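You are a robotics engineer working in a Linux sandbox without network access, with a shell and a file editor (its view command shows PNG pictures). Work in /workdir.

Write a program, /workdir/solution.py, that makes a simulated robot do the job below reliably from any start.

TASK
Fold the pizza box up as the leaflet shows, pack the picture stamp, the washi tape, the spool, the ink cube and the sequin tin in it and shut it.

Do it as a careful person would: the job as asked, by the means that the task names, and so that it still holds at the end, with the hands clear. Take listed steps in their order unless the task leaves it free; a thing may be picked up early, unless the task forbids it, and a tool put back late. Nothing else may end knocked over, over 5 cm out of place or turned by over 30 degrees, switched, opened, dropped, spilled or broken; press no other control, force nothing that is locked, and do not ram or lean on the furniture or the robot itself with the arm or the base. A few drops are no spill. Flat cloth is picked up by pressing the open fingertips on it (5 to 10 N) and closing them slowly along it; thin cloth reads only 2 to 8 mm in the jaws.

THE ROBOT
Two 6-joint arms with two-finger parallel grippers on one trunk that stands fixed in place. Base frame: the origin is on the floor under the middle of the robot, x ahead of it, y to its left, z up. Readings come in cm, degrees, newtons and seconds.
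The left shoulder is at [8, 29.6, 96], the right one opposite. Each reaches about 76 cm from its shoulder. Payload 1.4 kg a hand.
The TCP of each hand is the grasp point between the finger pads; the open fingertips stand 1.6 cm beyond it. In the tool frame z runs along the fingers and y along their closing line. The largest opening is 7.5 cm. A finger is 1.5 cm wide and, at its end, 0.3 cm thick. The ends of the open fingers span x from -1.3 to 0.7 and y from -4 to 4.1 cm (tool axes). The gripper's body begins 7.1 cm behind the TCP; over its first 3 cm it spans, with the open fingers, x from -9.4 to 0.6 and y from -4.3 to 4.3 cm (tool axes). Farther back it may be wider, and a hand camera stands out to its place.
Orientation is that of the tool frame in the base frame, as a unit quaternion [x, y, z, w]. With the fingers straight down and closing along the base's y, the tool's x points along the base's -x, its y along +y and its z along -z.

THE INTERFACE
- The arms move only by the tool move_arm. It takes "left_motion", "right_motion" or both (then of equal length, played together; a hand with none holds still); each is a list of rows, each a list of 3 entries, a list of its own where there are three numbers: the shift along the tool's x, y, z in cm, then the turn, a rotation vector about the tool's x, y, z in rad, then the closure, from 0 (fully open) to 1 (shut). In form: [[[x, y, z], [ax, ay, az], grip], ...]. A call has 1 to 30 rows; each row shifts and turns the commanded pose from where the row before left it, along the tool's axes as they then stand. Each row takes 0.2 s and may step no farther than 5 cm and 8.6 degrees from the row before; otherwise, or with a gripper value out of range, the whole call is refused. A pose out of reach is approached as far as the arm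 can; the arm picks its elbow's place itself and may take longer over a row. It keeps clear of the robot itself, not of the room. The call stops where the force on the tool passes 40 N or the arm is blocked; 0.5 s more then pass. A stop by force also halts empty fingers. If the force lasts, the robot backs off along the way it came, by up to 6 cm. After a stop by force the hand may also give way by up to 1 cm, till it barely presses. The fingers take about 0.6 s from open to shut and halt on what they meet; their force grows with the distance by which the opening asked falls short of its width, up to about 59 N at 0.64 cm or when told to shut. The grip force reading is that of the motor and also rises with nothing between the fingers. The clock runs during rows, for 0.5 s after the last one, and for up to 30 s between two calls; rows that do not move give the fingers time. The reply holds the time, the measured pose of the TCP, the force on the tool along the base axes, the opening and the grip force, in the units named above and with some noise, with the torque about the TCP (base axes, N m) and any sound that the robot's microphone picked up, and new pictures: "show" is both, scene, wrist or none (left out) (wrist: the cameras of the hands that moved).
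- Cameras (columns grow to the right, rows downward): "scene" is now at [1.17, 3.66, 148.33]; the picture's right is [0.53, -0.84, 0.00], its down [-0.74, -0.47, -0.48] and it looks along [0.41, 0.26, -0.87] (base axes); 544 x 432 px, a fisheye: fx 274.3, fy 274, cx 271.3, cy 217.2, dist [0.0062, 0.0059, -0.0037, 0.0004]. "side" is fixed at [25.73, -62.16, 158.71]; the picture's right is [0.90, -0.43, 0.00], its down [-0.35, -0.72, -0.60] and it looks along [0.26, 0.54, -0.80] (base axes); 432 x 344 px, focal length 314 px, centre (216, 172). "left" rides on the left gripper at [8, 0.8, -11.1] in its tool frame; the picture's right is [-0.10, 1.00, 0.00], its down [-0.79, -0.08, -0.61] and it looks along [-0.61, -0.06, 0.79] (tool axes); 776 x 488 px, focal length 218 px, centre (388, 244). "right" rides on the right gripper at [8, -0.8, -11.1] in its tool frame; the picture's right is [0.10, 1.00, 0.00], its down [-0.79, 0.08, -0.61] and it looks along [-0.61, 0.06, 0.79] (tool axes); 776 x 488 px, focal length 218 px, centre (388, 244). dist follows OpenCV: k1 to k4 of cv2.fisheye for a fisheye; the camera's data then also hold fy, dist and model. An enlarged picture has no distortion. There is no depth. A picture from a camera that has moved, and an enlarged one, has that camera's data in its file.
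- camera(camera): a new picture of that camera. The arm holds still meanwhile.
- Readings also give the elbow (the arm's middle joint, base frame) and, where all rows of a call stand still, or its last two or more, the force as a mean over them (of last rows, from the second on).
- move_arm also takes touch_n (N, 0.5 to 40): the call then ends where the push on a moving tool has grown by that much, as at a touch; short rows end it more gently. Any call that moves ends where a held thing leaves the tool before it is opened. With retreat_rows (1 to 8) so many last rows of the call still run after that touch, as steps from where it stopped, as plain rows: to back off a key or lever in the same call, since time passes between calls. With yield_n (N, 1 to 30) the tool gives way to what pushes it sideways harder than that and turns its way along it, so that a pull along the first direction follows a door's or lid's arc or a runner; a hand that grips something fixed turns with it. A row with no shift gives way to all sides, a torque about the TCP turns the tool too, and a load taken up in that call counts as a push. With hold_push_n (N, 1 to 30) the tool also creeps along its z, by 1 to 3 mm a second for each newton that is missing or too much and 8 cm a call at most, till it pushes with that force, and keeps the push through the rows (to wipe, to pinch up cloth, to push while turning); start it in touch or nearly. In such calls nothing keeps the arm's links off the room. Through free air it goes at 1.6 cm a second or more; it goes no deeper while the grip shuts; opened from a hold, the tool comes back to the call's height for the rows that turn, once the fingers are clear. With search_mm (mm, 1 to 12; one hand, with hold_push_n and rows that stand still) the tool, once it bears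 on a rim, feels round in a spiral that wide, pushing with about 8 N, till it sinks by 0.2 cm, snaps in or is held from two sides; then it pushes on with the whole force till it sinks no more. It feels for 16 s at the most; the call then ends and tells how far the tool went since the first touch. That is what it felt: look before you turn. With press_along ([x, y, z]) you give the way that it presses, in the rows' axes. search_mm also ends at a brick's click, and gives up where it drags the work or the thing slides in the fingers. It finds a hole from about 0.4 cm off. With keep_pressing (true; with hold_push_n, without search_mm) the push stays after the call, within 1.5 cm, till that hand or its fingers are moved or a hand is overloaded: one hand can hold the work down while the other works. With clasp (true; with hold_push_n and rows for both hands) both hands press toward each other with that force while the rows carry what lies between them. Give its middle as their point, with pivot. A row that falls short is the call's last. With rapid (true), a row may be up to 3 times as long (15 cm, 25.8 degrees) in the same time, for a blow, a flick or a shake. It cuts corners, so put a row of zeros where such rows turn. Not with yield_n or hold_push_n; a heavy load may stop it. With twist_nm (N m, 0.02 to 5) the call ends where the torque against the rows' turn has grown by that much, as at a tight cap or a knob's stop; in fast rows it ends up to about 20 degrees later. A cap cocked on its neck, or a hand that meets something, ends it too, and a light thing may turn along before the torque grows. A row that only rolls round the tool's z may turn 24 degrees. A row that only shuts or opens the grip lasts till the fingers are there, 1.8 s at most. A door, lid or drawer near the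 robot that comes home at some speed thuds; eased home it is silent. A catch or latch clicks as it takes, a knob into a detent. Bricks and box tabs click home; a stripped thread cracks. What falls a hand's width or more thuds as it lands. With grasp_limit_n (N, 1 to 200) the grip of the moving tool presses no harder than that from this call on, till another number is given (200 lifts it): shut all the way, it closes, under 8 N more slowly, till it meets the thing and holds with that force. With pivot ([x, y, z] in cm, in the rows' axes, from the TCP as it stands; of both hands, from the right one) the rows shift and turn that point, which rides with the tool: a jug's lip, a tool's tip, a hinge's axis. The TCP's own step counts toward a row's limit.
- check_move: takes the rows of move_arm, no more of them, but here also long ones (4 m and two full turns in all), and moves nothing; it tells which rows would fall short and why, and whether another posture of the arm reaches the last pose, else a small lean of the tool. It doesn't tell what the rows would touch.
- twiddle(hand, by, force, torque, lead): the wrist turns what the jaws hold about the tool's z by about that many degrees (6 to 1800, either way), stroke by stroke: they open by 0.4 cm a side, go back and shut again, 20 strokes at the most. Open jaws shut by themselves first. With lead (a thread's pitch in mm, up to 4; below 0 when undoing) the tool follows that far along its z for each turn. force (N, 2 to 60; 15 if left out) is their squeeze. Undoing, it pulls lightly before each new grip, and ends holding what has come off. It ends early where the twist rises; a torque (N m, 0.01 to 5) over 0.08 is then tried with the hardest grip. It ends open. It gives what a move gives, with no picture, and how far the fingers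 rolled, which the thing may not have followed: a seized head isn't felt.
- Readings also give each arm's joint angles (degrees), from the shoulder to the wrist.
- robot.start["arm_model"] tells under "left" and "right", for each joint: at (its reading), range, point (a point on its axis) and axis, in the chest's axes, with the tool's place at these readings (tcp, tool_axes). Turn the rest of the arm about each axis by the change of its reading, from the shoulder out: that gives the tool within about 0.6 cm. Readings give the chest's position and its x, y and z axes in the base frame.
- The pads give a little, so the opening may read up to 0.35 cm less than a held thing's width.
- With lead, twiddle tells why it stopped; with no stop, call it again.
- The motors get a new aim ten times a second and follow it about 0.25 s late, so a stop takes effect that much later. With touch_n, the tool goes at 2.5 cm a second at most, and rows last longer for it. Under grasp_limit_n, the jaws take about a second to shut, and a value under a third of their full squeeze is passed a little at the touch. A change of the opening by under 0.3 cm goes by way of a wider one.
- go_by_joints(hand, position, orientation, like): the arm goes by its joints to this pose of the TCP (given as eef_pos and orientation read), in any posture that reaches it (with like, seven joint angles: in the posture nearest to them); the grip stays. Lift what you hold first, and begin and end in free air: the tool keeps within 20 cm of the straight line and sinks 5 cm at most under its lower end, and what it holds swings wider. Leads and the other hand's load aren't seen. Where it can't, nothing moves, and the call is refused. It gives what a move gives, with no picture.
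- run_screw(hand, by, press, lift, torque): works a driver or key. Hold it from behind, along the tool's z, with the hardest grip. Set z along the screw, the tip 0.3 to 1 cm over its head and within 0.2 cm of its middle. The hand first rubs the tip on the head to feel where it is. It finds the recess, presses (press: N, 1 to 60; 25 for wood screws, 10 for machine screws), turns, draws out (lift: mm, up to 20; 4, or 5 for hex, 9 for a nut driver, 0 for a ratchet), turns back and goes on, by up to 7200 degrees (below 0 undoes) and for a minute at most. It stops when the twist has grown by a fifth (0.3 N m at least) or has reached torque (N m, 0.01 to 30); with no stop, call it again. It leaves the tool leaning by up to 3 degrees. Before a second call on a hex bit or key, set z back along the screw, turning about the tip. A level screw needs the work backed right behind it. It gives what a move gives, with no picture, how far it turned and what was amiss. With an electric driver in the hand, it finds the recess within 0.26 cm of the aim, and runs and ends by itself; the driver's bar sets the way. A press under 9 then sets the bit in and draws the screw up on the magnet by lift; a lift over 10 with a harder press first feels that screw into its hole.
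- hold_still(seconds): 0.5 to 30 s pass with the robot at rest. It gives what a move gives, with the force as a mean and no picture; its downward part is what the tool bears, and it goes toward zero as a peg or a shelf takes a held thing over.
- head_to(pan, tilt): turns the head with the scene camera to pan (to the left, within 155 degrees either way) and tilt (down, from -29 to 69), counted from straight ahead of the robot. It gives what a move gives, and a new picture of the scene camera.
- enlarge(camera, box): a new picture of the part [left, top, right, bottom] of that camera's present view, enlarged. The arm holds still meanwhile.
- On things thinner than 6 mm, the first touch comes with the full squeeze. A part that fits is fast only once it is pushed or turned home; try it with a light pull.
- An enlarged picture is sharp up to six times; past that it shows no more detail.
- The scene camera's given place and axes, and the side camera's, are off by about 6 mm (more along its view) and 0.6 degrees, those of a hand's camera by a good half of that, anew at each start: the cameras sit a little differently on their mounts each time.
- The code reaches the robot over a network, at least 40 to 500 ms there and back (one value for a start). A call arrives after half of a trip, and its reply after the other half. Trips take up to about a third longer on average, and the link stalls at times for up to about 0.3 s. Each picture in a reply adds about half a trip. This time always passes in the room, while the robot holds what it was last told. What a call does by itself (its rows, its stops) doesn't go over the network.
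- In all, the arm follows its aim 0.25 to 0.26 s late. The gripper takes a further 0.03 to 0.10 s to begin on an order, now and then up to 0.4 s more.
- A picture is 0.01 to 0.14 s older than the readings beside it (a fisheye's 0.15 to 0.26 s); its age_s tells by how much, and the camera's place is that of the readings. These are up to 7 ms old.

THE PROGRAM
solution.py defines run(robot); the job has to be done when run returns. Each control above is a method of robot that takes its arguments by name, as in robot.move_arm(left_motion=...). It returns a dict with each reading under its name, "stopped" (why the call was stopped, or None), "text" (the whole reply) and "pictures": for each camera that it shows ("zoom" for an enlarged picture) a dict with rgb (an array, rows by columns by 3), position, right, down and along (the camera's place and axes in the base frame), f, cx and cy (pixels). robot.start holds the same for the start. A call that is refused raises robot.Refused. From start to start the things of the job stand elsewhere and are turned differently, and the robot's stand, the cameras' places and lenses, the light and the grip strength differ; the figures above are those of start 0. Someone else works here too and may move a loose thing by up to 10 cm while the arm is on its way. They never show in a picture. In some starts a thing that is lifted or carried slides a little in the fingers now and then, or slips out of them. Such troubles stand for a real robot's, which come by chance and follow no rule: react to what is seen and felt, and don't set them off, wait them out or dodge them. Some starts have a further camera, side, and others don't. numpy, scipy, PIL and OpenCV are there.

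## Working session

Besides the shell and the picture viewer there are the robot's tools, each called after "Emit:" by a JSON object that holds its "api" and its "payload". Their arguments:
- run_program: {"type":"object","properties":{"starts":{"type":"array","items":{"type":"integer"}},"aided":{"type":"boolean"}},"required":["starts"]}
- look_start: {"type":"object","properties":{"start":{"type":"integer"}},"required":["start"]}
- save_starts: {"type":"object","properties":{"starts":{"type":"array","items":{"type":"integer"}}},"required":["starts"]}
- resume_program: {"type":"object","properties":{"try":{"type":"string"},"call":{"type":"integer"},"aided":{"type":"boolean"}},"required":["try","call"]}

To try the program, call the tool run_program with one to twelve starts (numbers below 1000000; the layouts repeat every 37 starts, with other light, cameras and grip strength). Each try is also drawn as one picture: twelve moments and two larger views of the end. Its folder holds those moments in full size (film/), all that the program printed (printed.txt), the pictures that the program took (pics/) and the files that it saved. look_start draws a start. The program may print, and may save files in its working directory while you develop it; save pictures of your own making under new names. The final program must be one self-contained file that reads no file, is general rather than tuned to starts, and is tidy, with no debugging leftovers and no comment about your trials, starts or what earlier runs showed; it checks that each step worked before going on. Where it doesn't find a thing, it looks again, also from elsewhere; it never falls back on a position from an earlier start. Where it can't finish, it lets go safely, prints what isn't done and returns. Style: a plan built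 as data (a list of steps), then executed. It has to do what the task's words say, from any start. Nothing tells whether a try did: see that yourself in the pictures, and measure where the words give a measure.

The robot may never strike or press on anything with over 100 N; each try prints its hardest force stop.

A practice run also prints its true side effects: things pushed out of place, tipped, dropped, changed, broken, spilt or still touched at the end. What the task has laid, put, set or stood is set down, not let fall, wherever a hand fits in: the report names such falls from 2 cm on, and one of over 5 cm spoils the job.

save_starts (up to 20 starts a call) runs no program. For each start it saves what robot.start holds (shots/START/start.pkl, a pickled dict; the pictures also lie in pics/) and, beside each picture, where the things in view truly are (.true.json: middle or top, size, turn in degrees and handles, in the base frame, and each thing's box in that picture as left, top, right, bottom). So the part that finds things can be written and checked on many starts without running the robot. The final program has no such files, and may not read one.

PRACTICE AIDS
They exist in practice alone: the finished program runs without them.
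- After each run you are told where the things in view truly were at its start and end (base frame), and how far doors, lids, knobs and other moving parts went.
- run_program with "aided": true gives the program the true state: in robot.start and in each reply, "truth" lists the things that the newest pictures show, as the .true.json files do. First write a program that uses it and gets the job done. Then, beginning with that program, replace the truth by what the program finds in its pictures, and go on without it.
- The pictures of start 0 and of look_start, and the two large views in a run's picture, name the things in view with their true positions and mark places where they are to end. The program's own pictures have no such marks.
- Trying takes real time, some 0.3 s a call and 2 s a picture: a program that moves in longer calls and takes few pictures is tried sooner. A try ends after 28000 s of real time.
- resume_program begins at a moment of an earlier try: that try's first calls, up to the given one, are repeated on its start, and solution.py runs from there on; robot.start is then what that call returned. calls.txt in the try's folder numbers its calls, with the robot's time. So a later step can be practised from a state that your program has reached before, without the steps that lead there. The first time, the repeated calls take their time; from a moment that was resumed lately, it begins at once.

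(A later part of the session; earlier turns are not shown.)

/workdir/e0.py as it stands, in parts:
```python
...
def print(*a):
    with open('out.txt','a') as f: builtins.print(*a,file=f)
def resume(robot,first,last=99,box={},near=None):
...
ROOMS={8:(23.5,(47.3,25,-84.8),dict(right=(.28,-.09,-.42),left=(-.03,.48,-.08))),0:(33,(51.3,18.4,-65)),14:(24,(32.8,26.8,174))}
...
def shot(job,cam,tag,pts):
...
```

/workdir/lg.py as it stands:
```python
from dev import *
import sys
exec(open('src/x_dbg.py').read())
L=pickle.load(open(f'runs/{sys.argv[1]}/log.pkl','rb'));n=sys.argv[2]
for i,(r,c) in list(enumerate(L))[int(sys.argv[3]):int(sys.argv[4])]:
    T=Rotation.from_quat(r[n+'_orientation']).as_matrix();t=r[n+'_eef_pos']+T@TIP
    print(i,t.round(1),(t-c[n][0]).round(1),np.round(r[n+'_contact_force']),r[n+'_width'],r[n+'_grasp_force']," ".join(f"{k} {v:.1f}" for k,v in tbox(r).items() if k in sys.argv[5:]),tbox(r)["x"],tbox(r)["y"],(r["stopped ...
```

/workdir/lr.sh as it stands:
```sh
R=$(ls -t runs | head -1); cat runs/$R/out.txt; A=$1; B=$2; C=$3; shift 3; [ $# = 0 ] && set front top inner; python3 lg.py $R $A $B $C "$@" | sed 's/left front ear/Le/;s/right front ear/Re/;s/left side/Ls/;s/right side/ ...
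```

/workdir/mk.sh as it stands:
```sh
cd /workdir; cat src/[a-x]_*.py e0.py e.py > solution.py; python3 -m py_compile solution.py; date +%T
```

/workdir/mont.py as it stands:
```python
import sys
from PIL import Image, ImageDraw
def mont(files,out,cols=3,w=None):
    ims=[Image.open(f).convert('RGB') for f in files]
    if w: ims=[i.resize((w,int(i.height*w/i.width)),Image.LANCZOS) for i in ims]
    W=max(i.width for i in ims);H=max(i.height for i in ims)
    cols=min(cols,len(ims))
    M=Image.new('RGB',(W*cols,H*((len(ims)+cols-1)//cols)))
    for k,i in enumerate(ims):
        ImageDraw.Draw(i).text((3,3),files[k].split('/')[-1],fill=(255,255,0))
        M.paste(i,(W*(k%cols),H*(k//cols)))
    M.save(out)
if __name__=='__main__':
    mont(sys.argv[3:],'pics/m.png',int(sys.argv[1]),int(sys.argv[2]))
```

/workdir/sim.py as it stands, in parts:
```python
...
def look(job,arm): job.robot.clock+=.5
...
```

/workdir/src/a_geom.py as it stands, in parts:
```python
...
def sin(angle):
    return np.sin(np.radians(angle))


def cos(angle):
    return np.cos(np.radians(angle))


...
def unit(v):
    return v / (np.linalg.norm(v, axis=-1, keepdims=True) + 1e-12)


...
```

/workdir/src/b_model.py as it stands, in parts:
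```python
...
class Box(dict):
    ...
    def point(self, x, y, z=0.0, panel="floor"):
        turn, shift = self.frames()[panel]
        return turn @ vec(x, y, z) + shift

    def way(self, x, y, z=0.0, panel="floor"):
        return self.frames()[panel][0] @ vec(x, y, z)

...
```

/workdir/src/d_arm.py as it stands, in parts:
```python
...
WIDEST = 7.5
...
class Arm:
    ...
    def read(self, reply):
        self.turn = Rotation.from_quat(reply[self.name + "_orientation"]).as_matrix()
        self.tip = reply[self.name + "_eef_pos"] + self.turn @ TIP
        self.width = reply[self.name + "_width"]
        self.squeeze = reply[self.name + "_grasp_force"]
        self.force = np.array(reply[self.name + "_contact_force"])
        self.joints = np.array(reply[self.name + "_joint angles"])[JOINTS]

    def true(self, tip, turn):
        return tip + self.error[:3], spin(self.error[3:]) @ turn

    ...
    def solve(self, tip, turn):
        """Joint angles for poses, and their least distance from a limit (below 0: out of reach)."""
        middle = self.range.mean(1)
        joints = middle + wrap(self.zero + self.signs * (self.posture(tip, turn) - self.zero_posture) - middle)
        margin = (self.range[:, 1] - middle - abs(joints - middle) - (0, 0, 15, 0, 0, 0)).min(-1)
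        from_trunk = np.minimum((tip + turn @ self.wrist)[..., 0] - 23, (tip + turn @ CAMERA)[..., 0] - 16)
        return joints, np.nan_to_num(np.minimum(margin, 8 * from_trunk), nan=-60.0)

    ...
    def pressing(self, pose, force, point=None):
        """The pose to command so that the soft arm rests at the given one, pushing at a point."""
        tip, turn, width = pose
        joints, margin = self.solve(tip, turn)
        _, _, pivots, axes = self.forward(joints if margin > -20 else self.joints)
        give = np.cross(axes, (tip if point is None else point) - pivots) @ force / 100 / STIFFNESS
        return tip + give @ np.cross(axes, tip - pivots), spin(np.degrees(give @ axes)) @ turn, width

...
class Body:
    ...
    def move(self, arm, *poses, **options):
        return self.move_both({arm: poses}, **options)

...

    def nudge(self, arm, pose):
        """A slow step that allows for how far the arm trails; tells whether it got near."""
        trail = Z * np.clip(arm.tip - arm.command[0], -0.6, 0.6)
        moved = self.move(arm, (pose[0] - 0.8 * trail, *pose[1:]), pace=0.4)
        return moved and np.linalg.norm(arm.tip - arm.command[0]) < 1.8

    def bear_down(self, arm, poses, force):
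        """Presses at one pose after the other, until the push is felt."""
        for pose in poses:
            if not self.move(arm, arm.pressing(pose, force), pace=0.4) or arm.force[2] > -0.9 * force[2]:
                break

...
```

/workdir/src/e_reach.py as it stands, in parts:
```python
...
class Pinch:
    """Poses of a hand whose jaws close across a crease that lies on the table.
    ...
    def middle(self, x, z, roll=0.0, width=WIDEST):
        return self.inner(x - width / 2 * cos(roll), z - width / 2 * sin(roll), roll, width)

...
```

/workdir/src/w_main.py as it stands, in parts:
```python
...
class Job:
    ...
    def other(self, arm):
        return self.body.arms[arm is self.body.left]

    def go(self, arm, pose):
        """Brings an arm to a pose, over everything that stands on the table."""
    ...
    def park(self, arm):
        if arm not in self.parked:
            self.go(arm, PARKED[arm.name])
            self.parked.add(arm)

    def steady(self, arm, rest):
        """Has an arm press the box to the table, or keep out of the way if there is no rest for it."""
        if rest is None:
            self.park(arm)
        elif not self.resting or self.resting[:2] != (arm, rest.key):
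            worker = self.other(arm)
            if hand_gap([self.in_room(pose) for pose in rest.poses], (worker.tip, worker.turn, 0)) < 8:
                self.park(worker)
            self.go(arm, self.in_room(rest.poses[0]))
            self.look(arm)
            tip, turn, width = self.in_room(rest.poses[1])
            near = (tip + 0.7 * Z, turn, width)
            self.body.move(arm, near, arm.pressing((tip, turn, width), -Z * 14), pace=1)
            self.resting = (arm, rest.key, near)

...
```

Emit:
{"api": "resume_program", "payload": {"try": "061_start8", "call": 241, "aided": true}}

```text
start 8: the program ran to its end; ended at 569 s after 17 calls; force stops 0; side effects: none; picture: runs/065_start8/film.png
truly, at the start (base frame, cm): pizza box middle [39.3, -10.4, 74.1], turned 179.0 degrees; picture stamp middle [46.9, 28.5, 75.9], turned -79.0 degrees; pizza box inside top [39.3, -10.6, 74.3], turned 179.0 degrees; washi tape middle [56.1, 29.5, 75.7], turned -85.0 degrees; spool middle [52.2, 21.7, 76.3], turned -85.0 degrees; ink cube middle [42.6, 20.6, 75.8], turned -94.0 degrees; sequin tin middle [37.8, 27.6, 75.9], turned -85.0 degrees; pizza box right side middle [28.6, -10.2, 74.1], turned to -0.0 degrees (shut 90.0, open 0.0); pizza box right front ear middle [28.9, 1.1, 74.1], turned to -0.0 degrees (shut 90.0, open 0.0); pizza box front wall middle [39.6, 0.8, 74.1], turned to -0.0 degrees (shut 90.0, open 0.0); pizza box wall top middle [39.6, 3.7, 74.1], turned to -0.0 degrees (shut 90.0, open 0.0); pizza box right back ear middle [28.4, -21.4, 74.1], turned to 0.0 degrees (shut 90.0, open 0.0); pizza box inner wall middle [39.7, 6.6, 74.1], turned to -0.0 degrees (shut 90.0, open 0.0); pizza box back wall middle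 [39.1, -21.6, 74.1], turned to -0.0 degrees (shut 90.0, open 0.0); pizza box left side middle [50.0, -10.6, 74.1], turned to -0.0 degrees (shut 90.0, open 0.0); pizza box left front ear middle [50.3, 0.6, 74.1], turned to -0.0 degrees (shut 90.0, open 0.0)
truly, at the end (base frame, cm): pizza box middle [38.1, -9.4, 74.1], turned 159.0 degrees; picture stamp middle [46.9, 28.5, 75.9], turned -79.0 degrees; pizza box inside top [38.0, -9.6, 74.3], turned 159.0 degrees; washi tape middle [56.1, 29.5, 75.7], turned -85.0 degrees; spool middle [52.2, 21.7, 76.3], turned -85.0 degrees; ink cube middle [42.6, 20.6, 75.8], turned -94.0 degrees; sequin tin middle [37.8, 27.6, 75.9], turned -85.0 degrees; pizza box lid flap middle [26.7, -39.5, 74.2], turned to 0.1 degrees (shut 90.0, open 0.0); pizza box wall top middle [41.0, -1.6, 79.4], turned to 69.9 degrees (shut 90.0, open 0.0); pizza box lid middle [30.3, -29.9, 74.1], turned to 0.0 degrees (shut 90.0, open 0.0); pizza box inner wall middle [40.9, -2.0, 77.0], turned to 108.2 degrees (shut 90.0, open 0.0); pizza box front wall middle [41.1, -1.3, 76.7], turned to 89.8 degrees (shut 90.0, open 0.0); pizza box right front ear middle [36.1, 0.2, 76.7], turned to 89.6 degrees (shut 90.0, open 0.0); pizza box left front ear middle [45.9, -3.5, 76.7], turned to 89.6 degrees (shut 90.0, open 0.0); pizza box left lid wing middle [39.2, -33.7, 74.2], turned to 0.1 degrees (shut 90.0, open 0.0); pizza box right lid wing middle [21.1, -26.8, 74.2], turned to 0.1 degrees (shut 90.0, open 0.0)
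truly, parts that move: pizza box right side turns from 90 (shut) to 0 (open) degrees: -0 at the start, -0 to -0 on the way, -0 at the end; pizza box right front ear turns from 90 (shut) to 0 (open) degrees: -0 at the start, -0 to 89.6 on the way, 89.6 at the end; pizza box front wall turns from 90 (shut) to 0 (open) degrees: -0 at the start, -0 to 90 on the way, 89.8 at the end; pizza box wall top turns from 90 (shut) to 0 (open) degrees: -0 at the start, -0 to 70.3 on the way, 69.9 at the end; pizza box right back ear turns from 90 (shut) to 0 (open) degrees: 0 at the start, 0 to 0 on the way, 0 at the end; pizza box inner wall turns from 90 (shut) to 0 (open) degrees: -0 at the start, -0 to 110.1 on the way, 108.2 at the end; pizza box back wall turns from 90 (shut) to 0 (open) degrees: -0 at the start, -0 to -0 on the way, -0 at the end; pizza box left side turns from 90 (shut) to 0 (open) degrees: -0 at the start, -0 to -0 on the way, -0 at the end
```

```bash
cd /workdir && sh lr.sh left 0 40
```

```text
 L0 c2/0 t532 l m0.8 x 38.0 y -9.7 yaw 159 front 90 top 70 inner 106 Rside 89 Rfear 90 Rbear 76 Lside 89 Lfear 90 Lbear 76
0 [41.3 -1.3 74.7] [-0. 0.1 0.1] [-5. 6. 2.] 2.61 0.2 front 89.6 top 70.1 inner 105.9 38.0 -9.7 
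1 [41.3 -1.3 74.7] [0. 0. 0.] [ 1. -2. 0.] 1.3 0.1 front 89.6 top 69.9 inner 106.0 38.1 -9.4 
2 [41.3 -1.3 74.7] [0. 0. 0.] [ 2. -1. -0.] 0.91 12.6 front 90.0 top 70.0 inner 110.1 38.1 -9.5 
3 [41.3 -1.3 74.7] [0. 0. 0.] [ 0. -2. 1.] 0.91 12.6 front 90.0 top 70.0 inner 110.0 38.1 -9.5 
4 [41.3 -1.2 74.7] [0. 0.1 0. ] [ 3. -3. 0.] 0.85 35.1 front 90.0 top 70.1 inner 110.0 38.0 -9.5 
5 [41.3 -1.2 74.7] [0. 0.1 0. ] [ 2. -2. -0.] 0.85 35.1 front 90.0 top 70.1 inner 110.0 38.0 -9.5 
6 [41.3 -1.2 74.7] [0. 0.1 0. ] [-0. 0. 1.] 1.28 0.0 front 89.8 top 69.6 inner 109.0 38.1 -9.4 
7 [41.3 -1.2 74.7] [0. 0.1 0. ] [ 1. -0. -1.] 1.65 0.0 front 89.8 top 69.6 inner 109.0 38.1 -9.4 
8 [41.3 -1.2 74.7] [0. 0.1 0. ] [-0. 0. 0.] 2.16 0.1 front 89.8 top 69.6 inner 109.0 38.1 -9.4 
9 [41.4 -1.2 81.5] [0.1 0.3 0.1] [-1. 1. -2.] 0.02 40.7 front 89.8 top 69.6 inner 108.9 38.1 -9.4 
10 [41.2 -1.5 79.7] [0. 0.1 0.3] [-0. 1. 2.] 0.02 40.5 front 89.8 top 69.6 inner 108.9 38.1 -9.4 
11 [41.1 -1.4 79.5] [ 0.7 -0.5 1.2] [-1. 2. 15.] 0.02 41.0 front 89.8 top 69.9 inner 108.5 38.1 -9.4 
12 [41. -1.2 79.2] [ 1.1 -0.8 1.7] [-1. 1. 25.] 0.02 40.9 front 89.8 top 70.1 inner 108.2 38.1 -9.4 
13 [40.8 -1. 78.6] [ 1.4 -1. 2. ] [ 2. -1. 29.] 0.02 40.7 front 89.8 top 70.3 inner 107.9 38.1 -9.4 
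14 [41.2 -1.4 83.4] [-0.1 0.1 -0.1] [ 0. 0. -1.] 0.02 40.8 front 89.8 top 69.9 inner 108.2 38.1 -9.4 
```

```bash
cd /workdir; python3 lg.py 061_start8 right 0 14 | cut -c1-100;  python3 lg.py 054_start8 right 0 200 | cut -c1-70 | awk 'NR%3==0' | head -30
```

```text
0 [ 28.5 -34.8  80.8] [ 0.1  0.  -0.2] [ 2. -1. -0.] 5.03 0.0  38.1 -9.6 
1 [ 28.9 -34.9  74.1] [-0.1 -0.   0.2] [-0.  1. 20.] 4.99 0.1  38.1 -9.6 
2 [ 28.9 -34.8  74.2] [-0.   0.   0.2] [-0.  1. 16.] 4.99 0.0  38.1 -9.6 
3 [ 28.9 -34.8  74.2] [-0.   0.   0.2] [ 1.  0. 16.] 4.97 0.1  38.1 -9.6 
4 [ 28.9 -34.8  74.2] [-0.   0.   0.2] [-0. -0. 16.] 4.97 0.1  38.1 -9.6 
5 [ 28.9 -34.8  74.2] [-0.   0.   0.2] [-1. -1. 15.] 4.97 0.0  38.1 -9.6 
6 [ 28.9 -34.8  74.2] [-0.   0.   0.2] [ 1. -0. 14.] 4.97 0.1  38.1 -9.6 
7 [ 28.9 -34.8  74.2] [-0.   0.   0.2] [ 1.  0. 16.] 4.97 0.1  38.1 -9.6 
8 [ 28.9 -34.8  74.2] [-0.   0.   0.2] [ 0. -0. 15.] 4.97 0.0  38.1 -9.6 
9 [ 28.9 -34.8  74.2] [-0.1  0.1  0.3] [ 1. -1.  3.] 4.97 0.0  38.1 -9.6 stopped in row 3 (
10 [ 28.9 -34.8  74.2] [-0.1  0.   0.2] [1. 0. 2.] 4.98 0.1  38.1 -9.6 
11 [ 28.9 -34.8  74.2] [-0.1  0.   0.2] [ 0. -1.  2.] 4.98 0.1  38.1 -9.6 
12 [ 28.9 -34.8  74.3] [-0.1  0.   0.3] [ 2. -1.  1.] 4.98 0.1  38.1 -9.6 stopped in row 3 (
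13 [ 28.9 -34.8  74.3] [-0.1  0.   0.3] [ 2. -1.  1.] 4.98 0.1  38.0 -9.7 
2 [ 42.4 -37.4  74. ] [-0.1 -0.   0.7] [ 2.  1. 11.] 4.96 0.1  38.8 -1
5 [ 38.5 -37.5  74. ] [-0.  -0.1  0.6] [ 4.  0. 13.] 4.94 0.1  38.8 -1
8 [ 38.5 -37.5  74. ] [-0.  -0.1  0.6] [ 3.  0. 12.] 4.94 0.1  38.8 -1
11 [ 38.5 -37.5  74. ] [-0.  -0.1  0.5] [ 1. -0. 13.] 4.94 0.0  38.8 -
14 [ 38.5 -37.5  74. ] [-0.  -0.1  0.6] [ 1.  1. 12.] 4.94 0.1  38.8 -
17 [ 38.5 -37.5  74. ] [-0.  -0.1  0.6] [ 0. -0. 14.] 4.94 0.1  38.8 -
20 [ 38.5 -37.5  74. ] [-0.  -0.1  0.5] [ 0.  0. 12.] 4.94 0.1  38.8 -
23 [ 38.4 -37.5  74. ] [-0.1 -0.1  0.6] [ 1. -0. 13.] 4.96 0.1  38.6 -
26 [ 29.7 -21.8  81.8] [-0.1  0.   0.2] [ 2. -1.  0.] 4.05 0.0  38.6 -
29 [ 32.8 -19.7  77. ] [-0.1 -0.   0.3] [-4. -1.  0.] 0.2 53.0  38.4 -
32 [ 47.  -23.6  81.8] [0.1 0.  0.1] [-2.  0.  1.] 4.02 0.1  38.4 -10.
35 [ 42.2 -20.1  76.8] [-0.2  0.2  0.3] [ 1. -0.  1.] 0.22 53.5  38.4 
38 [ 42.4 -20.2  81.6] [-0.1  0.1 -0. ] [ 1.  1. -1.] 4.02 0.0  38.4 -
41 [ 29.7 -10.8  78. ] [-0.2  0.   0.2] [1. 1. 0.] 0.2 53.1  38.2 -11.
44 [27.8 -7.8 82. ] [-0.1 -0.   0. ] [ 0. -2. -3.] 3.43 0.0  36.6 -8.1
47 [ 35.9 -25.7  74.1] [-0.3 -0.1  0.5] [-2.  2.  8.] 4.96 0.1  36.6 -
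50 [ 35.9 -25.7  74.1] [-0.3 -0.1  0.5] [-1.  1.  8.] 4.96 0.1  36.6 -
53 [ 35.9 -25.9  75. ] [-0.2  0.   0.1] [ 0. -1. -2.] 4.96 0.2  36.6 -
56 [ 31.8 -42.   97. ] [-0.  -0.1  0.1] [ 2. -2.  1.] 7.5 0.1  36.4 -8
59 [ 31.8 -42.   97. ] [-0.  -0.1  0.1] [ 1. -1.  0.] 7.5 0.0  38.5 -7
62 [ 29.3 -33.1  74.3] [-0.   0.1  0.4] [-0. -0.  2.] 5.02 0.1  38.5 -
65 [ 29.2 -33.1  74.3] [-0.   0.1  0.4] [-0. -1.  1.] 5.02 0.1  38.6 -
68 [ 28.8 -32.9  75.2] [-0.2  0.2  0.2] [ 0. -1. -2.] 5.03 0.0  38.6 -
71 [ 31.9 -41.6  96.9] [-0.3  0.4 -0.2] [ 2. -2.  2.] 7.51 0.0  38.6 -
74 [ 31.8 -41.6  96.9] [-0.3  0.3 -0.2] [ 1. -1.  1.] 7.51 0.1  38.4 -
77 [ 31.8 -41.6  96.9] [-0.3  0.4 -0.2] [ 2. -0. -0.] 7.51 0.1  38.0 -
80 [ 28.8 -34.6  74.2] [-0.2  0.3  0.3] [ 4. -1.  1.] 4.98 0.0  38.0 -
83 [ 28.7 -34.6  74.2] [-0.3  0.3  0.3] [1. 0. 2.] 4.98 0.0  38.1 -9.6
86 [ 28.7 -34.6  74.2] [-0.3  0.3  0.3] [ 0. -0.  2.] 4.98 0.1  38.1 -
89 [ 28.7 -34.6  74.2] [-0.3  0.3  0.3] [ 0. -1.  3.] 4.98 0.1  38.1 -
```

```bash
cd /workdir; python3 - <<'E'
s=open('src/w_main.py').read()
s=s.replace('''            self.body.move(arm, near, arm.pressing((tip, turn, width), -Z * 14), pace=1)
''','''            self.body.move(arm, near, (tip + 0.15 * Z, turn, width), pace=1.5)
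            self.body.hold_down(arm, 12)
''')
open('src/w_main.py','w').write(s)
s=open('src/d_arm.py').read()
a=s.index("    def nudge");b=s.index("    def bear_down")
s=s[:a]+'''    def hold_down(self, arm, force):
        """Has an arm press straight down from where it is, and go on so until it is moved."""
        tip, turn, width = arm.command
        self.move(arm, *[(*arm.true(tip, turn), width)] * 10, hold_push_n=force, press_along=(-turn[2]).tolist(),
                  keep_pressing=True)
        arm.command = (arm.tip, arm.turn, width)

'''+s[b:]
open('src/d_arm.py','w').write(s)
E
cat > e.py <<'E'
def straddle(box,s,back,z,roll=28):
    across=unit(box.way(s*cos(roll),-0.10,sin(roll)))
    down=unit(np.cross(across,box.way(0,cos(8),-sin(8))));down*=-np.sign(down[2])
    x=np.cross(across,down)
    if x@box.way(0,-1)<0: x,across=-x,-across
    return box.point(s*0.8,-7.67+back,z-3.9*sin(roll)),np.c_[x,across,down],WIDEST
def main(robot):
    job=resume(robot,5,5,near=ROOMS[8],box={'left side':89,'right side':89,'left back ear':76,'right back ear':76,'front':90,'top':70,'inner':106})
    arm=job.body.left;move=job.body.move;b=job.box
    job.look(arm);job.body.hold_down(job.body.right,12);print(job.body.reply['text'][800:])
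    for s in (1,-1): print(s,arm.solve(*straddle(b,s,0,5.6)[:2]))
    s=max((1,-1),key=lambda s:arm.solve(*straddle(b,s,0,5.6)[:2])[1])
    out=b.way(0,-1)
    job.go(arm,straddle(b,s,1.5,11))
    move(arm,straddle(b,s,1,6.2),pace=1)
    move(arm,*[arm.pressing(straddle(b,s,0,6.2),out*7)]*2,pace=.4)
    move(arm,*[arm.pressing(straddle(b,s,0,5.6),out*7)]*2,pace=.4)
    for f in (8,15,22,30):
        move(arm,*[arm.pressing(straddle(b,s,0,5.4),out*7-Z*f,b.point(s*4.2,-8,5.4))]*3,pace=.4)
    move(arm,straddle(b,s,0,5.6),straddle(b,s,1,11),pace=.5)
E
sh mk.sh; tail -1 runs/065_start8/calls.txt
```

```text
17:49:29
258 568.5 s move_arm
```

Emit:
{"api": "resume_program", "payload": {"try": "061_start8", "call": 241, "aided": true}}

```text
start 8: the program ran to its end; ended at 556 s after 12 calls; force stops 1, the hardest at 42 N; side effects: swap box lid is still touched; picture: runs/066_start8/film.png
truly, at the start (base frame, cm): pizza box middle [39.3, -10.4, 74.1], turned 179.0 degrees; picture stamp middle [46.9, 28.5, 75.9], turned -79.0 degrees; pizza box inside top [39.3, -10.6, 74.3], turned 179.0 degrees; washi tape middle [56.1, 29.5, 75.7], turned -85.0 degrees; spool middle [52.2, 21.7, 76.3], turned -85.0 degrees; ink cube middle [42.6, 20.6, 75.8], turned -94.0 degrees; sequin tin middle [37.8, 27.6, 75.9], turned -85.0 degrees; pizza box right side middle [28.6, -10.2, 74.1], turned to -0.0 degrees (shut 90.0, open 0.0); pizza box right front ear middle [28.9, 1.1, 74.1], turned to -0.0 degrees (shut 90.0, open 0.0); pizza box front wall middle [39.6, 0.8, 74.1], turned to -0.0 degrees (shut 90.0, open 0.0); pizza box wall top middle [39.6, 3.7, 74.1], turned to -0.0 degrees (shut 90.0, open 0.0); pizza box right back ear middle [28.4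, -21.4, 74.1], turned to 0.0 degrees (shut 90.0, open 0.0); pizza box inner wall middle [39.7, 6.6, 74.1], turned to -0.0 degrees (shut 90.0, open 0.0); pizza box back wall middle [39.1, -21.6, 74.1], turned to -0.0 degrees (shut 90.0, open 0.0); pizza box left side middle [50.0, -10.6, 74.1], turned to -0.0 degrees (shut 90.0, open 0.0); pizza box left front ear middle [50.3, 0.6, 74.1], turned to -0.0 degrees (shut 90.0, open 0.0)
truly, at the end (base frame, cm): pizza box middle [38.1, -9.5, 74.2], turned 159.0 degrees; picture stamp middle [46.9, 28.5, 75.9], turned -79.0 degrees; pizza box inside top [38.0, -9.6, 74.3], turned 159.0 degrees; washi tape middle [56.1, 29.5, 75.7], turned -85.0 degrees; spool middle [52.2, 21.7, 76.3], turned -85.0 degrees; ink cube middle [42.6, 20.6, 75.8], turned -94.0 degrees; sequin tin middle [37.8, 27.6, 75.9], turned -85.0 degrees; pizza box wall top middle [41.1, -1.7, 79.4], turned to 69.9 degrees (shut 90.0, open 0.0); pizza box lid middle [30.3, -30.0, 74.1], turned to 0.1 degrees (shut 90.0, open 0.0); pizza box lid flap middle [26.6, -39.5, 74.2], turned to 0.2 degrees (shut 90.0, open 0.0); pizza box inner wall middle [40.9, -2.1, 77.0], turned to 105.8 degrees (shut 90.0, open 0.0); pizza box front wall middle [41.2, -1.4, 76.7], turned to 89.6 degrees (shut 90.0, open 0.0); pizza box right front ear middle [36.2, 0.2, 76.7], turned to 89.6 degrees (shut 90.0, open 0.0); pizza box left front ear middle [46.0, -3.5, 76.7], turned to 89.6 degrees (shut 90.0, open 0.0); pizza box left lid wing middle [39.2, -33.7, 74.2], turned to 0.2 degrees (shut 90.0, open 0.0); pizza box right lid wing middle [21.1, -26.8, 74.2], turned to 0.1 degrees (shut 90.0, open 0.0)
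truly, parts that move: pizza box right side turns from 90 (shut) to 0 (open) degrees: -0 at the start, -0 to 89.9 on the way, 89.9 at the end; pizza box right front ear turns from 90 (shut) to 0 (open) degrees: -0 at the start, -0 to 89.6 on the way, 89.6 at the end; pizza box front wall turns from 90 (shut) to 0 (open) degrees: -0 at the start, -0 to 89.6 on the way, 89.6 at the end; pizza box wall top turns from 90 (shut) to 0 (open) degrees: -0 at the start, -0 to 70.2 on the way, 69.9 at the end; pizza box right back ear turns from 90 (shut) to 0 (open) degrees: 0 at the start, 0 to 0 on the way, 0 at the end; pizza box inner wall turns from 90 (shut) to 0 (open) degrees: -0 at the start, -0 to 106.3 on the way, 105.8 at the end; pizza box back wall turns from 90 (shut) to 0 (open) degrees: -0 at the start, -0 to -0 on the way, -0 at the end; pizza box left side turns from 90 (shut) to 0 (open) degrees: -0 at the start, -0 to 89.6 on the way, 89.6 at the end
```

```bash
cd /workdir && sh lr.sh left 0 40 | cut -c1-200; python3 lg.py $(ls -t runs | head -1) right 0 20 | cut -c1-70
```

```text
 L0 c2/0 t532 l m0.8 x 38.0 y -9.7 yaw 159 front 90 top 70 inner 106 Rside 89 Rfear 90 Rbear 76 Lside 89 Lfear 90 Lbear 76
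02, 96.01]
chest axes: [[1.0, 0.0, 0.0001], [0.0, 1.0, -0.0001], [-0.0001, 0.0001, 1.0]]
head pan, tilt: [-10.0, 60.1]
1 (array([ 46.72,  85.95,    nan,    nan,  85.08, -72.98]), np.float64(-60.0))
-1 (array([ 54.38,  46.08,  90.79,  23.66, 110.71, -52.73]), np.float64(64.33810827869496))
  !! 9 stopped in row 5 (left hand): the force  []
0 [41.5 -1.1 88. ] [-0. 0. -0.] [ 1. -2. 0.] 7.51 0.1 front 89.6 top 70.1 inner 105.9 38.0 -9.7 
1 [41.1 -3.5 83.1] [-0.2 0.1 -0.1] [ 2. -4. 0.] 7.51 0.1 front 89.6 top 70.1 inner 105.7 38.0 -9.7 
2 [41.4 -2.9 78.5] [-0.1 0.2 0.1] [ 1. -2. 1.] 7.51 0.1 front 89.6 top 70.1 inner 105.6 38.0 -9.7 
3 [42. -2.1 78.3] [-0.2 -2.1 -0.1] [-5. -4. 1.] 7.52 0.5 front 89.6 top 69.9 inner 105.8 38.1 -9.6 
4 [42. -2.2 77.8] [-0.2 -2.2 -0.1] [-4. -3. 1.] 7.51 0.3 front 89.6 top 69.9 inner 105.8 38.1 -9.6 
5 [42. -2.1 77.5] [ 1.1 -2.4 1.3] [-6. -3. 14.] 7.52 1.0 front 89.6 top 70.0 inner 105.8 38.1 -9.6 
6 [41.9 -2. 77.2] [ 2.2 -2.7 2.4] [-8. -4. 18.] 7.52 0.6 front 89.6 top 70.1 inner 105.7 38.1 -9.6 
7 [41.7 -1.7 76.6] [ 3.2 -2.7 3.1] [-8. -7. 26.] 7.52 0.8 front 89.6 top 70.2 inner 105.6 38.1 -9.6 
8 [42.7 -2.6 77.5] [ 5.6 -4. 5.5] [-4. 1. 6.] 7.52 0.5 front 89.6 top 69.9 inner 105.9 38.4 -9.6 !
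9 [40.6 -2.4 81.9] [-0.8 0.7 -1.3] [-4. 6. 0.] 7.51 0.1 front 89.6 top 69.9 inner 105.8 38.1 -9.5 
0 [ 28.8 -34.8  74.2] [-0.   0.  -0.1] [-1. -1. 15.] 4.99 0.0  38.0 -9
1 [ 28.8 -34.8  74.2] [-0.   0.1  0. ] [ 4. -2. 12.] 4.99 0.0  38.0 -9
2 [ 28.8 -34.8  74.2] [-0.  0.  0.] [ 1. -1. 15.] 4.99 0.0  38.0 -9.7 
3 [ 28.8 -34.7  74.2] [-0.   0.1  0. ] [ 2. -0. 12.] 4.99 0.0  38.1 -9
4 [ 28.8 -34.7  74.2] [0.  0.1 0. ] [ 1. -1. 19.] 4.99 0.1  38.1 -9.6 
5 [ 28.9 -34.7  74.2] [0.  0.1 0. ] [ 2. -1. 14.] 4.99 0.0  38.1 -9.6 
6 [ 28.9 -34.7  74.2] [0.  0.1 0. ] [ 4. -1. 15.] 4.99 0.1  38.1 -9.6 
7 [ 28.9 -34.7  74.2] [ 0.   0.1 -0. ] [ 4. -1. 15.] 4.99 0.2  38.1 -9
8 [ 28.8 -34.6  74.3] [0.  0.2 0.1] [1. 1. 2.] 4.99 0.0  38.4 -9.6 sto
9 [ 28.8 -34.6  74.3] [0.  0.2 0.1] [1. 0. 5.] 5.0 0.1  38.1 -9.5 
```

```bash
cd /workdir && sed -i 's/roll=28/roll=36/; s/out\*7/out*11/g; s/(8,15,22,30)/(6,12,18,24)/; s/;print(job.body.reply\[.text.\]\[800:\])//; s/    job.look(arm);/    job.go(arm,(arm.tip+7*Z,arm.turn,7.5));job.look(arm);/' e.py && sh mk.sh; tail -9 runs/065_start8/calls.txt
```

```text
17:50:35
250 552.2 s move_arm
251 553.7 s move_arm
252 554.9 s move_arm
253 557.1 s move_arm
254 559.4 s move_arm
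255 561.2 s move_arm
256 562.8 s move_arm
257 564.5 s move_arm
258 568.5 s move_arm
```

Emit:
{"api": "resume_program", "payload": {"try": "065_start8", "call": 253, "aided": true}}

```text
start 8: the program ran to its end; ended at 583 s after 13 calls; force stops 1, the hardest at 43 N; side effects: swap box inner is still touched; swap box lid is still touched; picture: runs/067_start8/film.png
truly, at the start (base frame, cm): pizza box middle [39.3, -10.4, 74.1], turned 179.0 degrees; picture stamp middle [46.9, 28.5, 75.9], turned -79.0 degrees; pizza box inside top [39.3, -10.6, 74.3], turned 179.0 degrees; washi tape middle [56.1, 29.5, 75.7], turned -85.0 degrees; spool middle [52.2, 21.7, 76.3], turned -85.0 degrees; ink cube middle [42.6, 20.6, 75.8], turned -94.0 degrees; sequin tin middle [37.8, 27.6, 75.9], turned -85.0 degrees; pizza box right side middle [28.6, -10.2, 74.1], turned to -0.0 degrees (shut 90.0, open 0.0); pizza box right front ear middle [28.9, 1.1, 74.1], turned to -0.0 degrees (shut 90.0, open 0.0); pizza box front wall middle [39.6, 0.8, 74.1], turned to -0.0 degrees (shut 90.0, open 0.0); pizza box wall top middle [39.6, 3.7, 74.1], turned to -0.0 degrees (shut 90.0, open 0.0); pizza box right back ear middle [28.4, -21.4, 74.1], turned to 0.0 degrees (shut 90.0, open 0.0); pizza box inner wall middle [39.7, 6.6, 74.1], turned to -0.0 degrees (shut 90.0, open 0.0); pizza box back wall middle [39.1, -21.6, 74.1], turned to -0.0 degrees (shut 90.0, open 0.0); pizza box left side middle [50.0, -10.6, 74.1], turned to -0.0 degrees (shut 90.0, open 0.0); pizza box left front ear middle [50.3, 0.6, 74.1], turned to -0.0 degrees (shut 90.0, open 0.0)
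truly, at the end (base frame, cm): pizza box middle [38.0, -9.1, 74.2], turned 159.0 degrees; picture stamp middle [46.9, 28.5, 75.9], turned -79.0 degrees; pizza box inside top [37.9, -9.2, 74.3], turned 159.0 degrees; washi tape middle [56.1, 29.5, 75.7], turned -85.0 degrees; spool middle [52.2, 21.7, 76.3], turned -85.0 degrees; ink cube middle [42.6, 20.6, 75.8], turned -94.0 degrees; sequin tin middle [37.8, 27.6, 75.9], turned -85.0 degrees; pizza box inner wall middle [40.4, -2.5, 79.0], turned to 64.4 degrees (shut 90.0, open 0.0); pizza box wall top middle [41.4, 0.0, 79.4], turned to 54.1 degrees (shut 90.0, open 0.0); pizza box lid flap middle [26.7, -39.2, 74.2], turned to 0.3 degrees (shut 90.0, open 0.0); pizza box lid middle [30.3, -29.6, 74.1], turned to 0.1 degrees (shut 90.0, open 0.0); pizza box front wall middle [41.2, -0.4, 76.6], turned to 75.9 degrees (shut 90.0, open 0.0); pizza box right front ear middle [36.0, 0.7, 76.8], turned to 88.4 degrees (shut 90.0, open 0.0); pizza box left front ear middle [45.8, -3.0, 76.7], turned to 88.6 degrees (shut 90.0, open 0.0); pizza box left lid wing middle [39.2, -33.3, 74.2], turned to 0.1 degrees (shut 90.0, open 0.0); pizza box right lid wing middle [21.1, -26.5, 74.2], turned to 0.1 degrees (shut 90.0, open 0.0)
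truly, parts that move: pizza box right side turns from 90 (shut) to 0 (open) degrees: -0 at the start, -0 to 89.9 on the way, 89.6 at the end; pizza box right front ear turns from 90 (shut) to 0 (open) degrees: -0 at the start, -0 to 89.6 on the way, 88.4 at the end; pizza box front wall turns from 90 (shut) to 0 (open) degrees: -0 at the start, -0 to 90 on the way, 75.9 at the end; pizza box wall top turns from 90 (shut) to 0 (open) degrees: -0 at the start, -0 to 70.1 on the way, 54.1 at the end; pizza box right back ear turns from 90 (shut) to 0 (open) degrees: 0 at the start, 0 to 0 on the way, 0 at the end; pizza box inner wall turns from 90 (shut) to 0 (open) degrees: -0 at the start, -0 to 110.1 on the way, 64.4 at the end; pizza box back wall turns from 90 (shut) to 0 (open) degrees: -0 at the start, -0 to -0 on the way, -0 at the end; pizza box left side turns from 90 (shut) to 0 (open) degrees: -0 at the start, -0 to 89.5 on the way, 89.5 at the end
```

```bash
cd /workdir && sh lr.sh left 0 40 | cut -c1-200
```

```text
 L0 c3/1 t560 l m0.8 x 38.1 y -9.4 yaw 159 front 90 top 70 inner 109 Rside 89 Rfear 90 Rbear 76 Lside 89 Lfear 90 Lbear 76
1 (array([ 45.36,  88.13,    nan,    nan,  82.33, -75.91]), np.float64(-60.0))
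-1 (array([ 55.45,  43.56, 101.38,   8.25, 114.76, -53.71]), np.float64(56.890941481581535))
  !! 10 stopped in row 3 (left hand): the force  []
0 [41.2 -1.4 88.4] [-0.2 -0.2 -0.2] [ 5. -4. 1.] 7.49 0.1 front 89.8 top 69.6 inner 108.9 38.1 -9.4 
1 [41.2 -1.4 88.4] [-0.2 -0.2 -0.2] [ 2. -2. 1.] 7.49 0.0 front 89.8 top 69.6 inner 108.8 38.1 -9.4 
2 [41. -3.5 82.5] [-0.3 -0.1 -0.2] [ 1. -3. 0.] 7.49 0.1 front 89.8 top 69.6 inner 108.5 38.1 -9.4 
3 [41.3 -3.1 77.9] [-0.2 -0.1 0.1] [-1. 0. 1.] 7.49 0.0 front 89.8 top 69.7 inner 108.3 38.1 -9.4 
4 [42.1 -1.6 77.8] [-0.4 -3. -0.2] [ -1. -10. 2.] 7.48 0.1 front 89.8 top 69.6 inner 108.6 38.3 -9.3 
5 [42.1 -1.6 77.7] [-0.4 -3. 0.3] [-6. -9. 13.] 7.44 0.0 front 89.8 top 69.5 inner 108.7 38.3 -9.3 
6 [41.9 -1.4 77.2] [ 0.5 -3. 1.4] [-8. -7. 23.] 7.39 0.1 front 89.8 top 69.6 inner 108.8 38.3 -9.3 
7 [41.7 -1.1 76.6] [ 1.4 -3.2 2.1] [-7. -6. 27.] 7.39 0.0 front 89.8 top 69.5 inner 108.9 38.3 -9.3 
8 [41.7 -1.2 76.3] [ 2.4 -3.6 3. ] [-4. -7. 34.] 7.33 0.1 front 89.9 top 69.4 inner 109.1 38.3 -9.3 
9 [42.6 -2.2 77.3] [ 4.3 -5. 5.3] [-1. 0. 10.] 7.41 0.1 front 89.9 top 69.4 inner 109.1 38.3 -9.2 !
10 [40.9 -2.2 81.4] [-0.6 0.7 -1.3] [ 0. 0. -1.] 7.47 0.0 front 75.9 top 54.1 inner 64.4 38.0 -9.1 
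```

```bash
cd /workdir && cp e.py e_straddle.py && cat > e.py <<'E'
def main(robot):
    job=resume(robot,5,5,near=ROOMS[8],box={'left side':89,'right side':89,'left back ear':76,'right back ear':76,'front':90,'top':70,'inner':106})
    arm=job.body.left;move=job.body.move;b=job.box
    job.look(arm)
    def P(f,pitch,z,w,x=-.35): return Pinch(job.box,'front',-5.5*f,f,pitch,0).middle(x,z,0,w)
    opts=[(a.solve(*P(f,-27,.5,0)[:2])[1],a.name,f) for a in job.body.arms for f in (1,-1)];print(opts)
    _,n,f=max(opts);arm=getattr(job.body,n);job.park(job.other(arm))
    job.go(arm,P(f,-5,10,7.5));job.look(arm)
    move(arm,P(f,-12,7,2.6),P(f,-12,.6,2.6),pace=1)
    move(arm,*[P(f,-12,.6,1.3)]*3)
    move(arm,*[P(f,-12,.6,0)]*5,grasp_limit_n=12)
    for p in (-16,-19,-22,-24,-26,-28,-30,-32):
        move(arm,*[P(f,p,.6,0)]*3)
        print(p,job.body.reply[n+'_moment'])
    shot(job,'scene','a',[b.point(x,-8,z) for x in (-9,9) for z in (0,12)])
    move(arm,P(f,-12,.6,0),*[P(f,-12,.6,2.4)]*3,P(f,-12,7,2.4),pace=1)
E
sh mk.sh
```

```text
17:52:31
```

Emit:
{"api": "resume_program", "payload": {"try": "061_start8", "call": 241, "aided": true}}

```text
start 8: the program ran to its end; ended at 560 s after 19 calls; force stops 0; side effects: none; picture: runs/068_start8/film.png
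truly, at the start (base frame, cm): pizza box middle [39.3, -10.4, 74.1], turned 179.0 degrees; picture stamp middle [46.9, 28.5, 75.9], turned -79.0 degrees; pizza box inside top [39.3, -10.6, 74.3], turned 179.0 degrees; washi tape middle [56.1, 29.5, 75.7], turned -85.0 degrees; spool middle [52.2, 21.7, 76.3], turned -85.0 degrees; ink cube middle [42.6, 20.6, 75.8], turned -94.0 degrees; sequin tin middle [37.8, 27.6, 75.9], turned -85.0 degrees; pizza box right side middle [28.6, -10.2, 74.1], turned to -0.0 degrees (shut 90.0, open 0.0); pizza box right front ear middle [28.9, 1.1, 74.1], turned to -0.0 degrees (shut 90.0, open 0.0); pizza box front wall middle [39.6, 0.8, 74.1], turned to -0.0 degrees (shut 90.0, open 0.0); pizza box wall top middle [39.6, 3.7, 74.1], turned to -0.0 degrees (shut 90.0, open 0.0); pizza box right back ear middle [28.4, -21.4, 74.1], turned to 0.0 degrees (shut 90.0, open 0.0); pizza box inner wall middle [39.7, 6.6, 74.1], turned to -0.0 degrees (shut 90.0, open 0.0); pizza box back wall middle [39.1, -21.6, 74.1], turned to -0.0 degrees (shut 90.0, open 0.0); pizza box left side middle [50.0, -10.6, 74.1], turned to -0.0 degrees (shut 90.0, open 0.0); pizza box left front ear middle [50.3, 0.6, 74.1], turned to -0.0 degrees (shut 90.0, open 0.0)
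truly, at the end (base frame, cm): pizza box middle [38.0, -9.9, 74.1], turned 160.0 degrees; picture stamp middle [46.9, 28.5, 75.9], turned -79.0 degrees; pizza box inside top [38.0, -10.1, 74.3], turned 160.0 degrees; washi tape middle [56.1, 29.5, 75.7], turned -85.0 degrees; spool middle [52.2, 21.7, 76.3], turned -85.0 degrees; ink cube middle [42.6, 20.6, 75.8], turned -94.0 degrees; sequin tin middle [37.8, 27.6, 75.9], turned -85.0 degrees; pizza box right front ear middle [36.0, -0.3, 76.7], turned to 89.6 degrees (shut 90.0, open 0.0); pizza box wall top middle [40.9, -2.1, 79.3], turned to 89.6 degrees (shut 90.0, open 0.0); pizza box front wall middle [41.0, -1.8, 76.7], turned to 89.4 degrees (shut 90.0, open 0.0); pizza box inner wall middle [40.8, -2.4, 76.7], turned to 89.6 degrees (shut 90.0, open 0.0); pizza box right side middle [30.4, -7.1, 76.7], turned to 89.9 degrees (shut 90.0, open 0.0); pizza box left side middle [45.7, -12.8, 76.7], turned to 89.6 degrees (shut 90.0, open 0.0); pizza box right back ear middle [29.9, -16.4, 76.7], turned to 77.6 degrees (shut 90.0, open 0.0); pizza box left back ear middle [39.9, -20.2, 76.7], turned to 77.3 degrees (shut 90.0, open 0.0); pizza box back wall middle [34.1, -20.4, 74.1], turned to 0.0 degrees (shut 90.0, open 0.0)
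truly, parts that move: pizza box right side turns from 90 (shut) to 0 (open) degrees: -0 at the start, -0 to 89.9 on the way, 89.9 at the end; pizza box right front ear turns from 90 (shut) to 0 (open) degrees: -0 at the start, -0 to 89.6 on the way, 89.6 at the end; pizza box front wall turns from 90 (shut) to 0 (open) degrees: -0 at the start, -0 to 90 on the way, 89.4 at the end; pizza box wall top turns from 90 (shut) to 0 (open) degrees: -0 at the start, -0 to 90.8 on the way, 89.6 at the end; pizza box right back ear turns from 90 (shut) to 0 (open) degrees: 0 at the start, 0 to 77.6 on the way, 77.6 at the end; pizza box inner wall turns from 90 (shut) to 0 (open) degrees: -0 at the start, -0 to 110.1 on the way, 89.6 at the end; pizza box back wall turns from 90 (shut) to 0 (open) degrees: -0 at the start, -0.5 to 1.6 on the way, 0 at the end; pizza box left side turns from 90 (shut) to 0 (open) degrees: -0 at the start, -0 to 89.6 on the way, 89.6 at the end
```

```bash
cd /workdir && sh lr.sh right 0 40 | cut -c1-200;R=$(ls -t runs | head -1); python3 mont.py 1 600 runs/$R/a.jpg
```

```text
 L0 c2/0 t532 l m0.8 x 38.0 y -9.7 yaw 159 front 90 top 70 inner 106 Rside 89 Rfear 90 Rbear 76 Lside 89 Lfear 90 Lbear 76
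[(np.float64(-39.60225984950682), 'left', 1), (np.float64(-60.0), 'left', -1), (np.float64(3.23283969093103), 'right', 1), (np.float64(14.006991833459608), 'right', -1)]
 L1 c5/2 t540 r m0.9 Rbear 78
-16 [-0.02, -0.08, 0.0]
-19 [-0.05, -0.04, -0.01]
-22 [-0.4, -1.01, -0.07]
  )) 9 heard: click, click
-24 [-0.79, -1.91, -0.11]
-26 [-1.01, -2.44, -0.1]
-28 [-1.22, -2.8, 0.0]
-30 [-1.4, -3.3, -0.02]
-32 [-1.45, -3.46, 0.0]
0 [ 28.8 -34.8 74.3] [-0. 0. 0.] [ 0. -1. -1.] 5.02 0.1 front 0.0 top 0.0 inner 0.0 38.0 -9.7 
1 [35.9 -0. 84.6] [ 0. -0.1 0.2] [-4. -4. -0.] 7.49 0.0 front 89.6 top 70.1 inner 105.8 38.0 -9.7 
2 [35.5 -0.1 75.5] [-0.1 -0. 0.2] [-1. -1. 0.] 2.62 0.1 front 89.6 top 70.1 inner 105.8 38.0 -9.7 
3 [35.4 -0.1 75.5] [-0.2 -0. 0.1] [1. 2. 0.] 1.32 0.3 front 89.6 top 70.1 inner 105.8 38.0 -9.7 
4 [35.5 -0.1 75.5] [-0.1 -0. 0.1] [-3. -2. 1.] 0.92 9.4 front 90.0 top 69.9 inner 110.1 38.0 -9.8 
5 [35.5 -0.1 75.5] [-0.1 0. 0.2] [-4. -2. 2.] 0.92 8.5 front 90.0 top 70.3 inner 109.8 38.0 -9.8 
6 [35.5 -0.1 75.6] [-0.1 -0. 0.2] [-4. -1. 1.] 0.92 9.7 front 90.0 top 70.5 inner 109.6 38.0 -9.8 
7 [35.6 -0.1 76.1] [-0.1 -0. 0.6] [-6. -2. 10.] 0.92 9.3 front 89.9 top 72.5 inner 107.6 38.0 -9.8 
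8 [35.6 -0.1 76.4] [-0. -0. 1.] [ 1. 1. 14.] 0.93 9.3 front 89.6 top 80.2 inner 100.2 38.0 -9.8 
9 [35.7 -0.2 76.8] [ 0.1 -0.1 1.3] [ 1. 2. 19.] 0.93 9.8 front 89.6 top 80.5 inner 99.9 38.1 -9.9 
10 [35.7 -0.2 77.1] [ 0.1 -0.2 1.6] [-2. 0. 23.] 0.93 9.4 front 89.6 top 81.8 inner 98.6 38.1 -9.9 
11 [35.7 -0.3 77.3] [ 0.1 -0.2 1.8] [-3. 0. 26.] 0.93 10.1 front 89.5 top 90.4 inner 90.1 38.2 -9.9 
12 [35.7 -0.3 77.4] [ 0. -0.2 1.9] [-1. -1. 28.] 0.93 9.7 front 89.7 top 90.8 inner 89.8 38.3 -9.9 
13 [35.6 0. 81.7] [-0.1 0.1 -0. ] [ 8. 5. -2.] 2.42 0.1 front 89.4 top 89.6 inner 89.6 38.0 -9.9 
```

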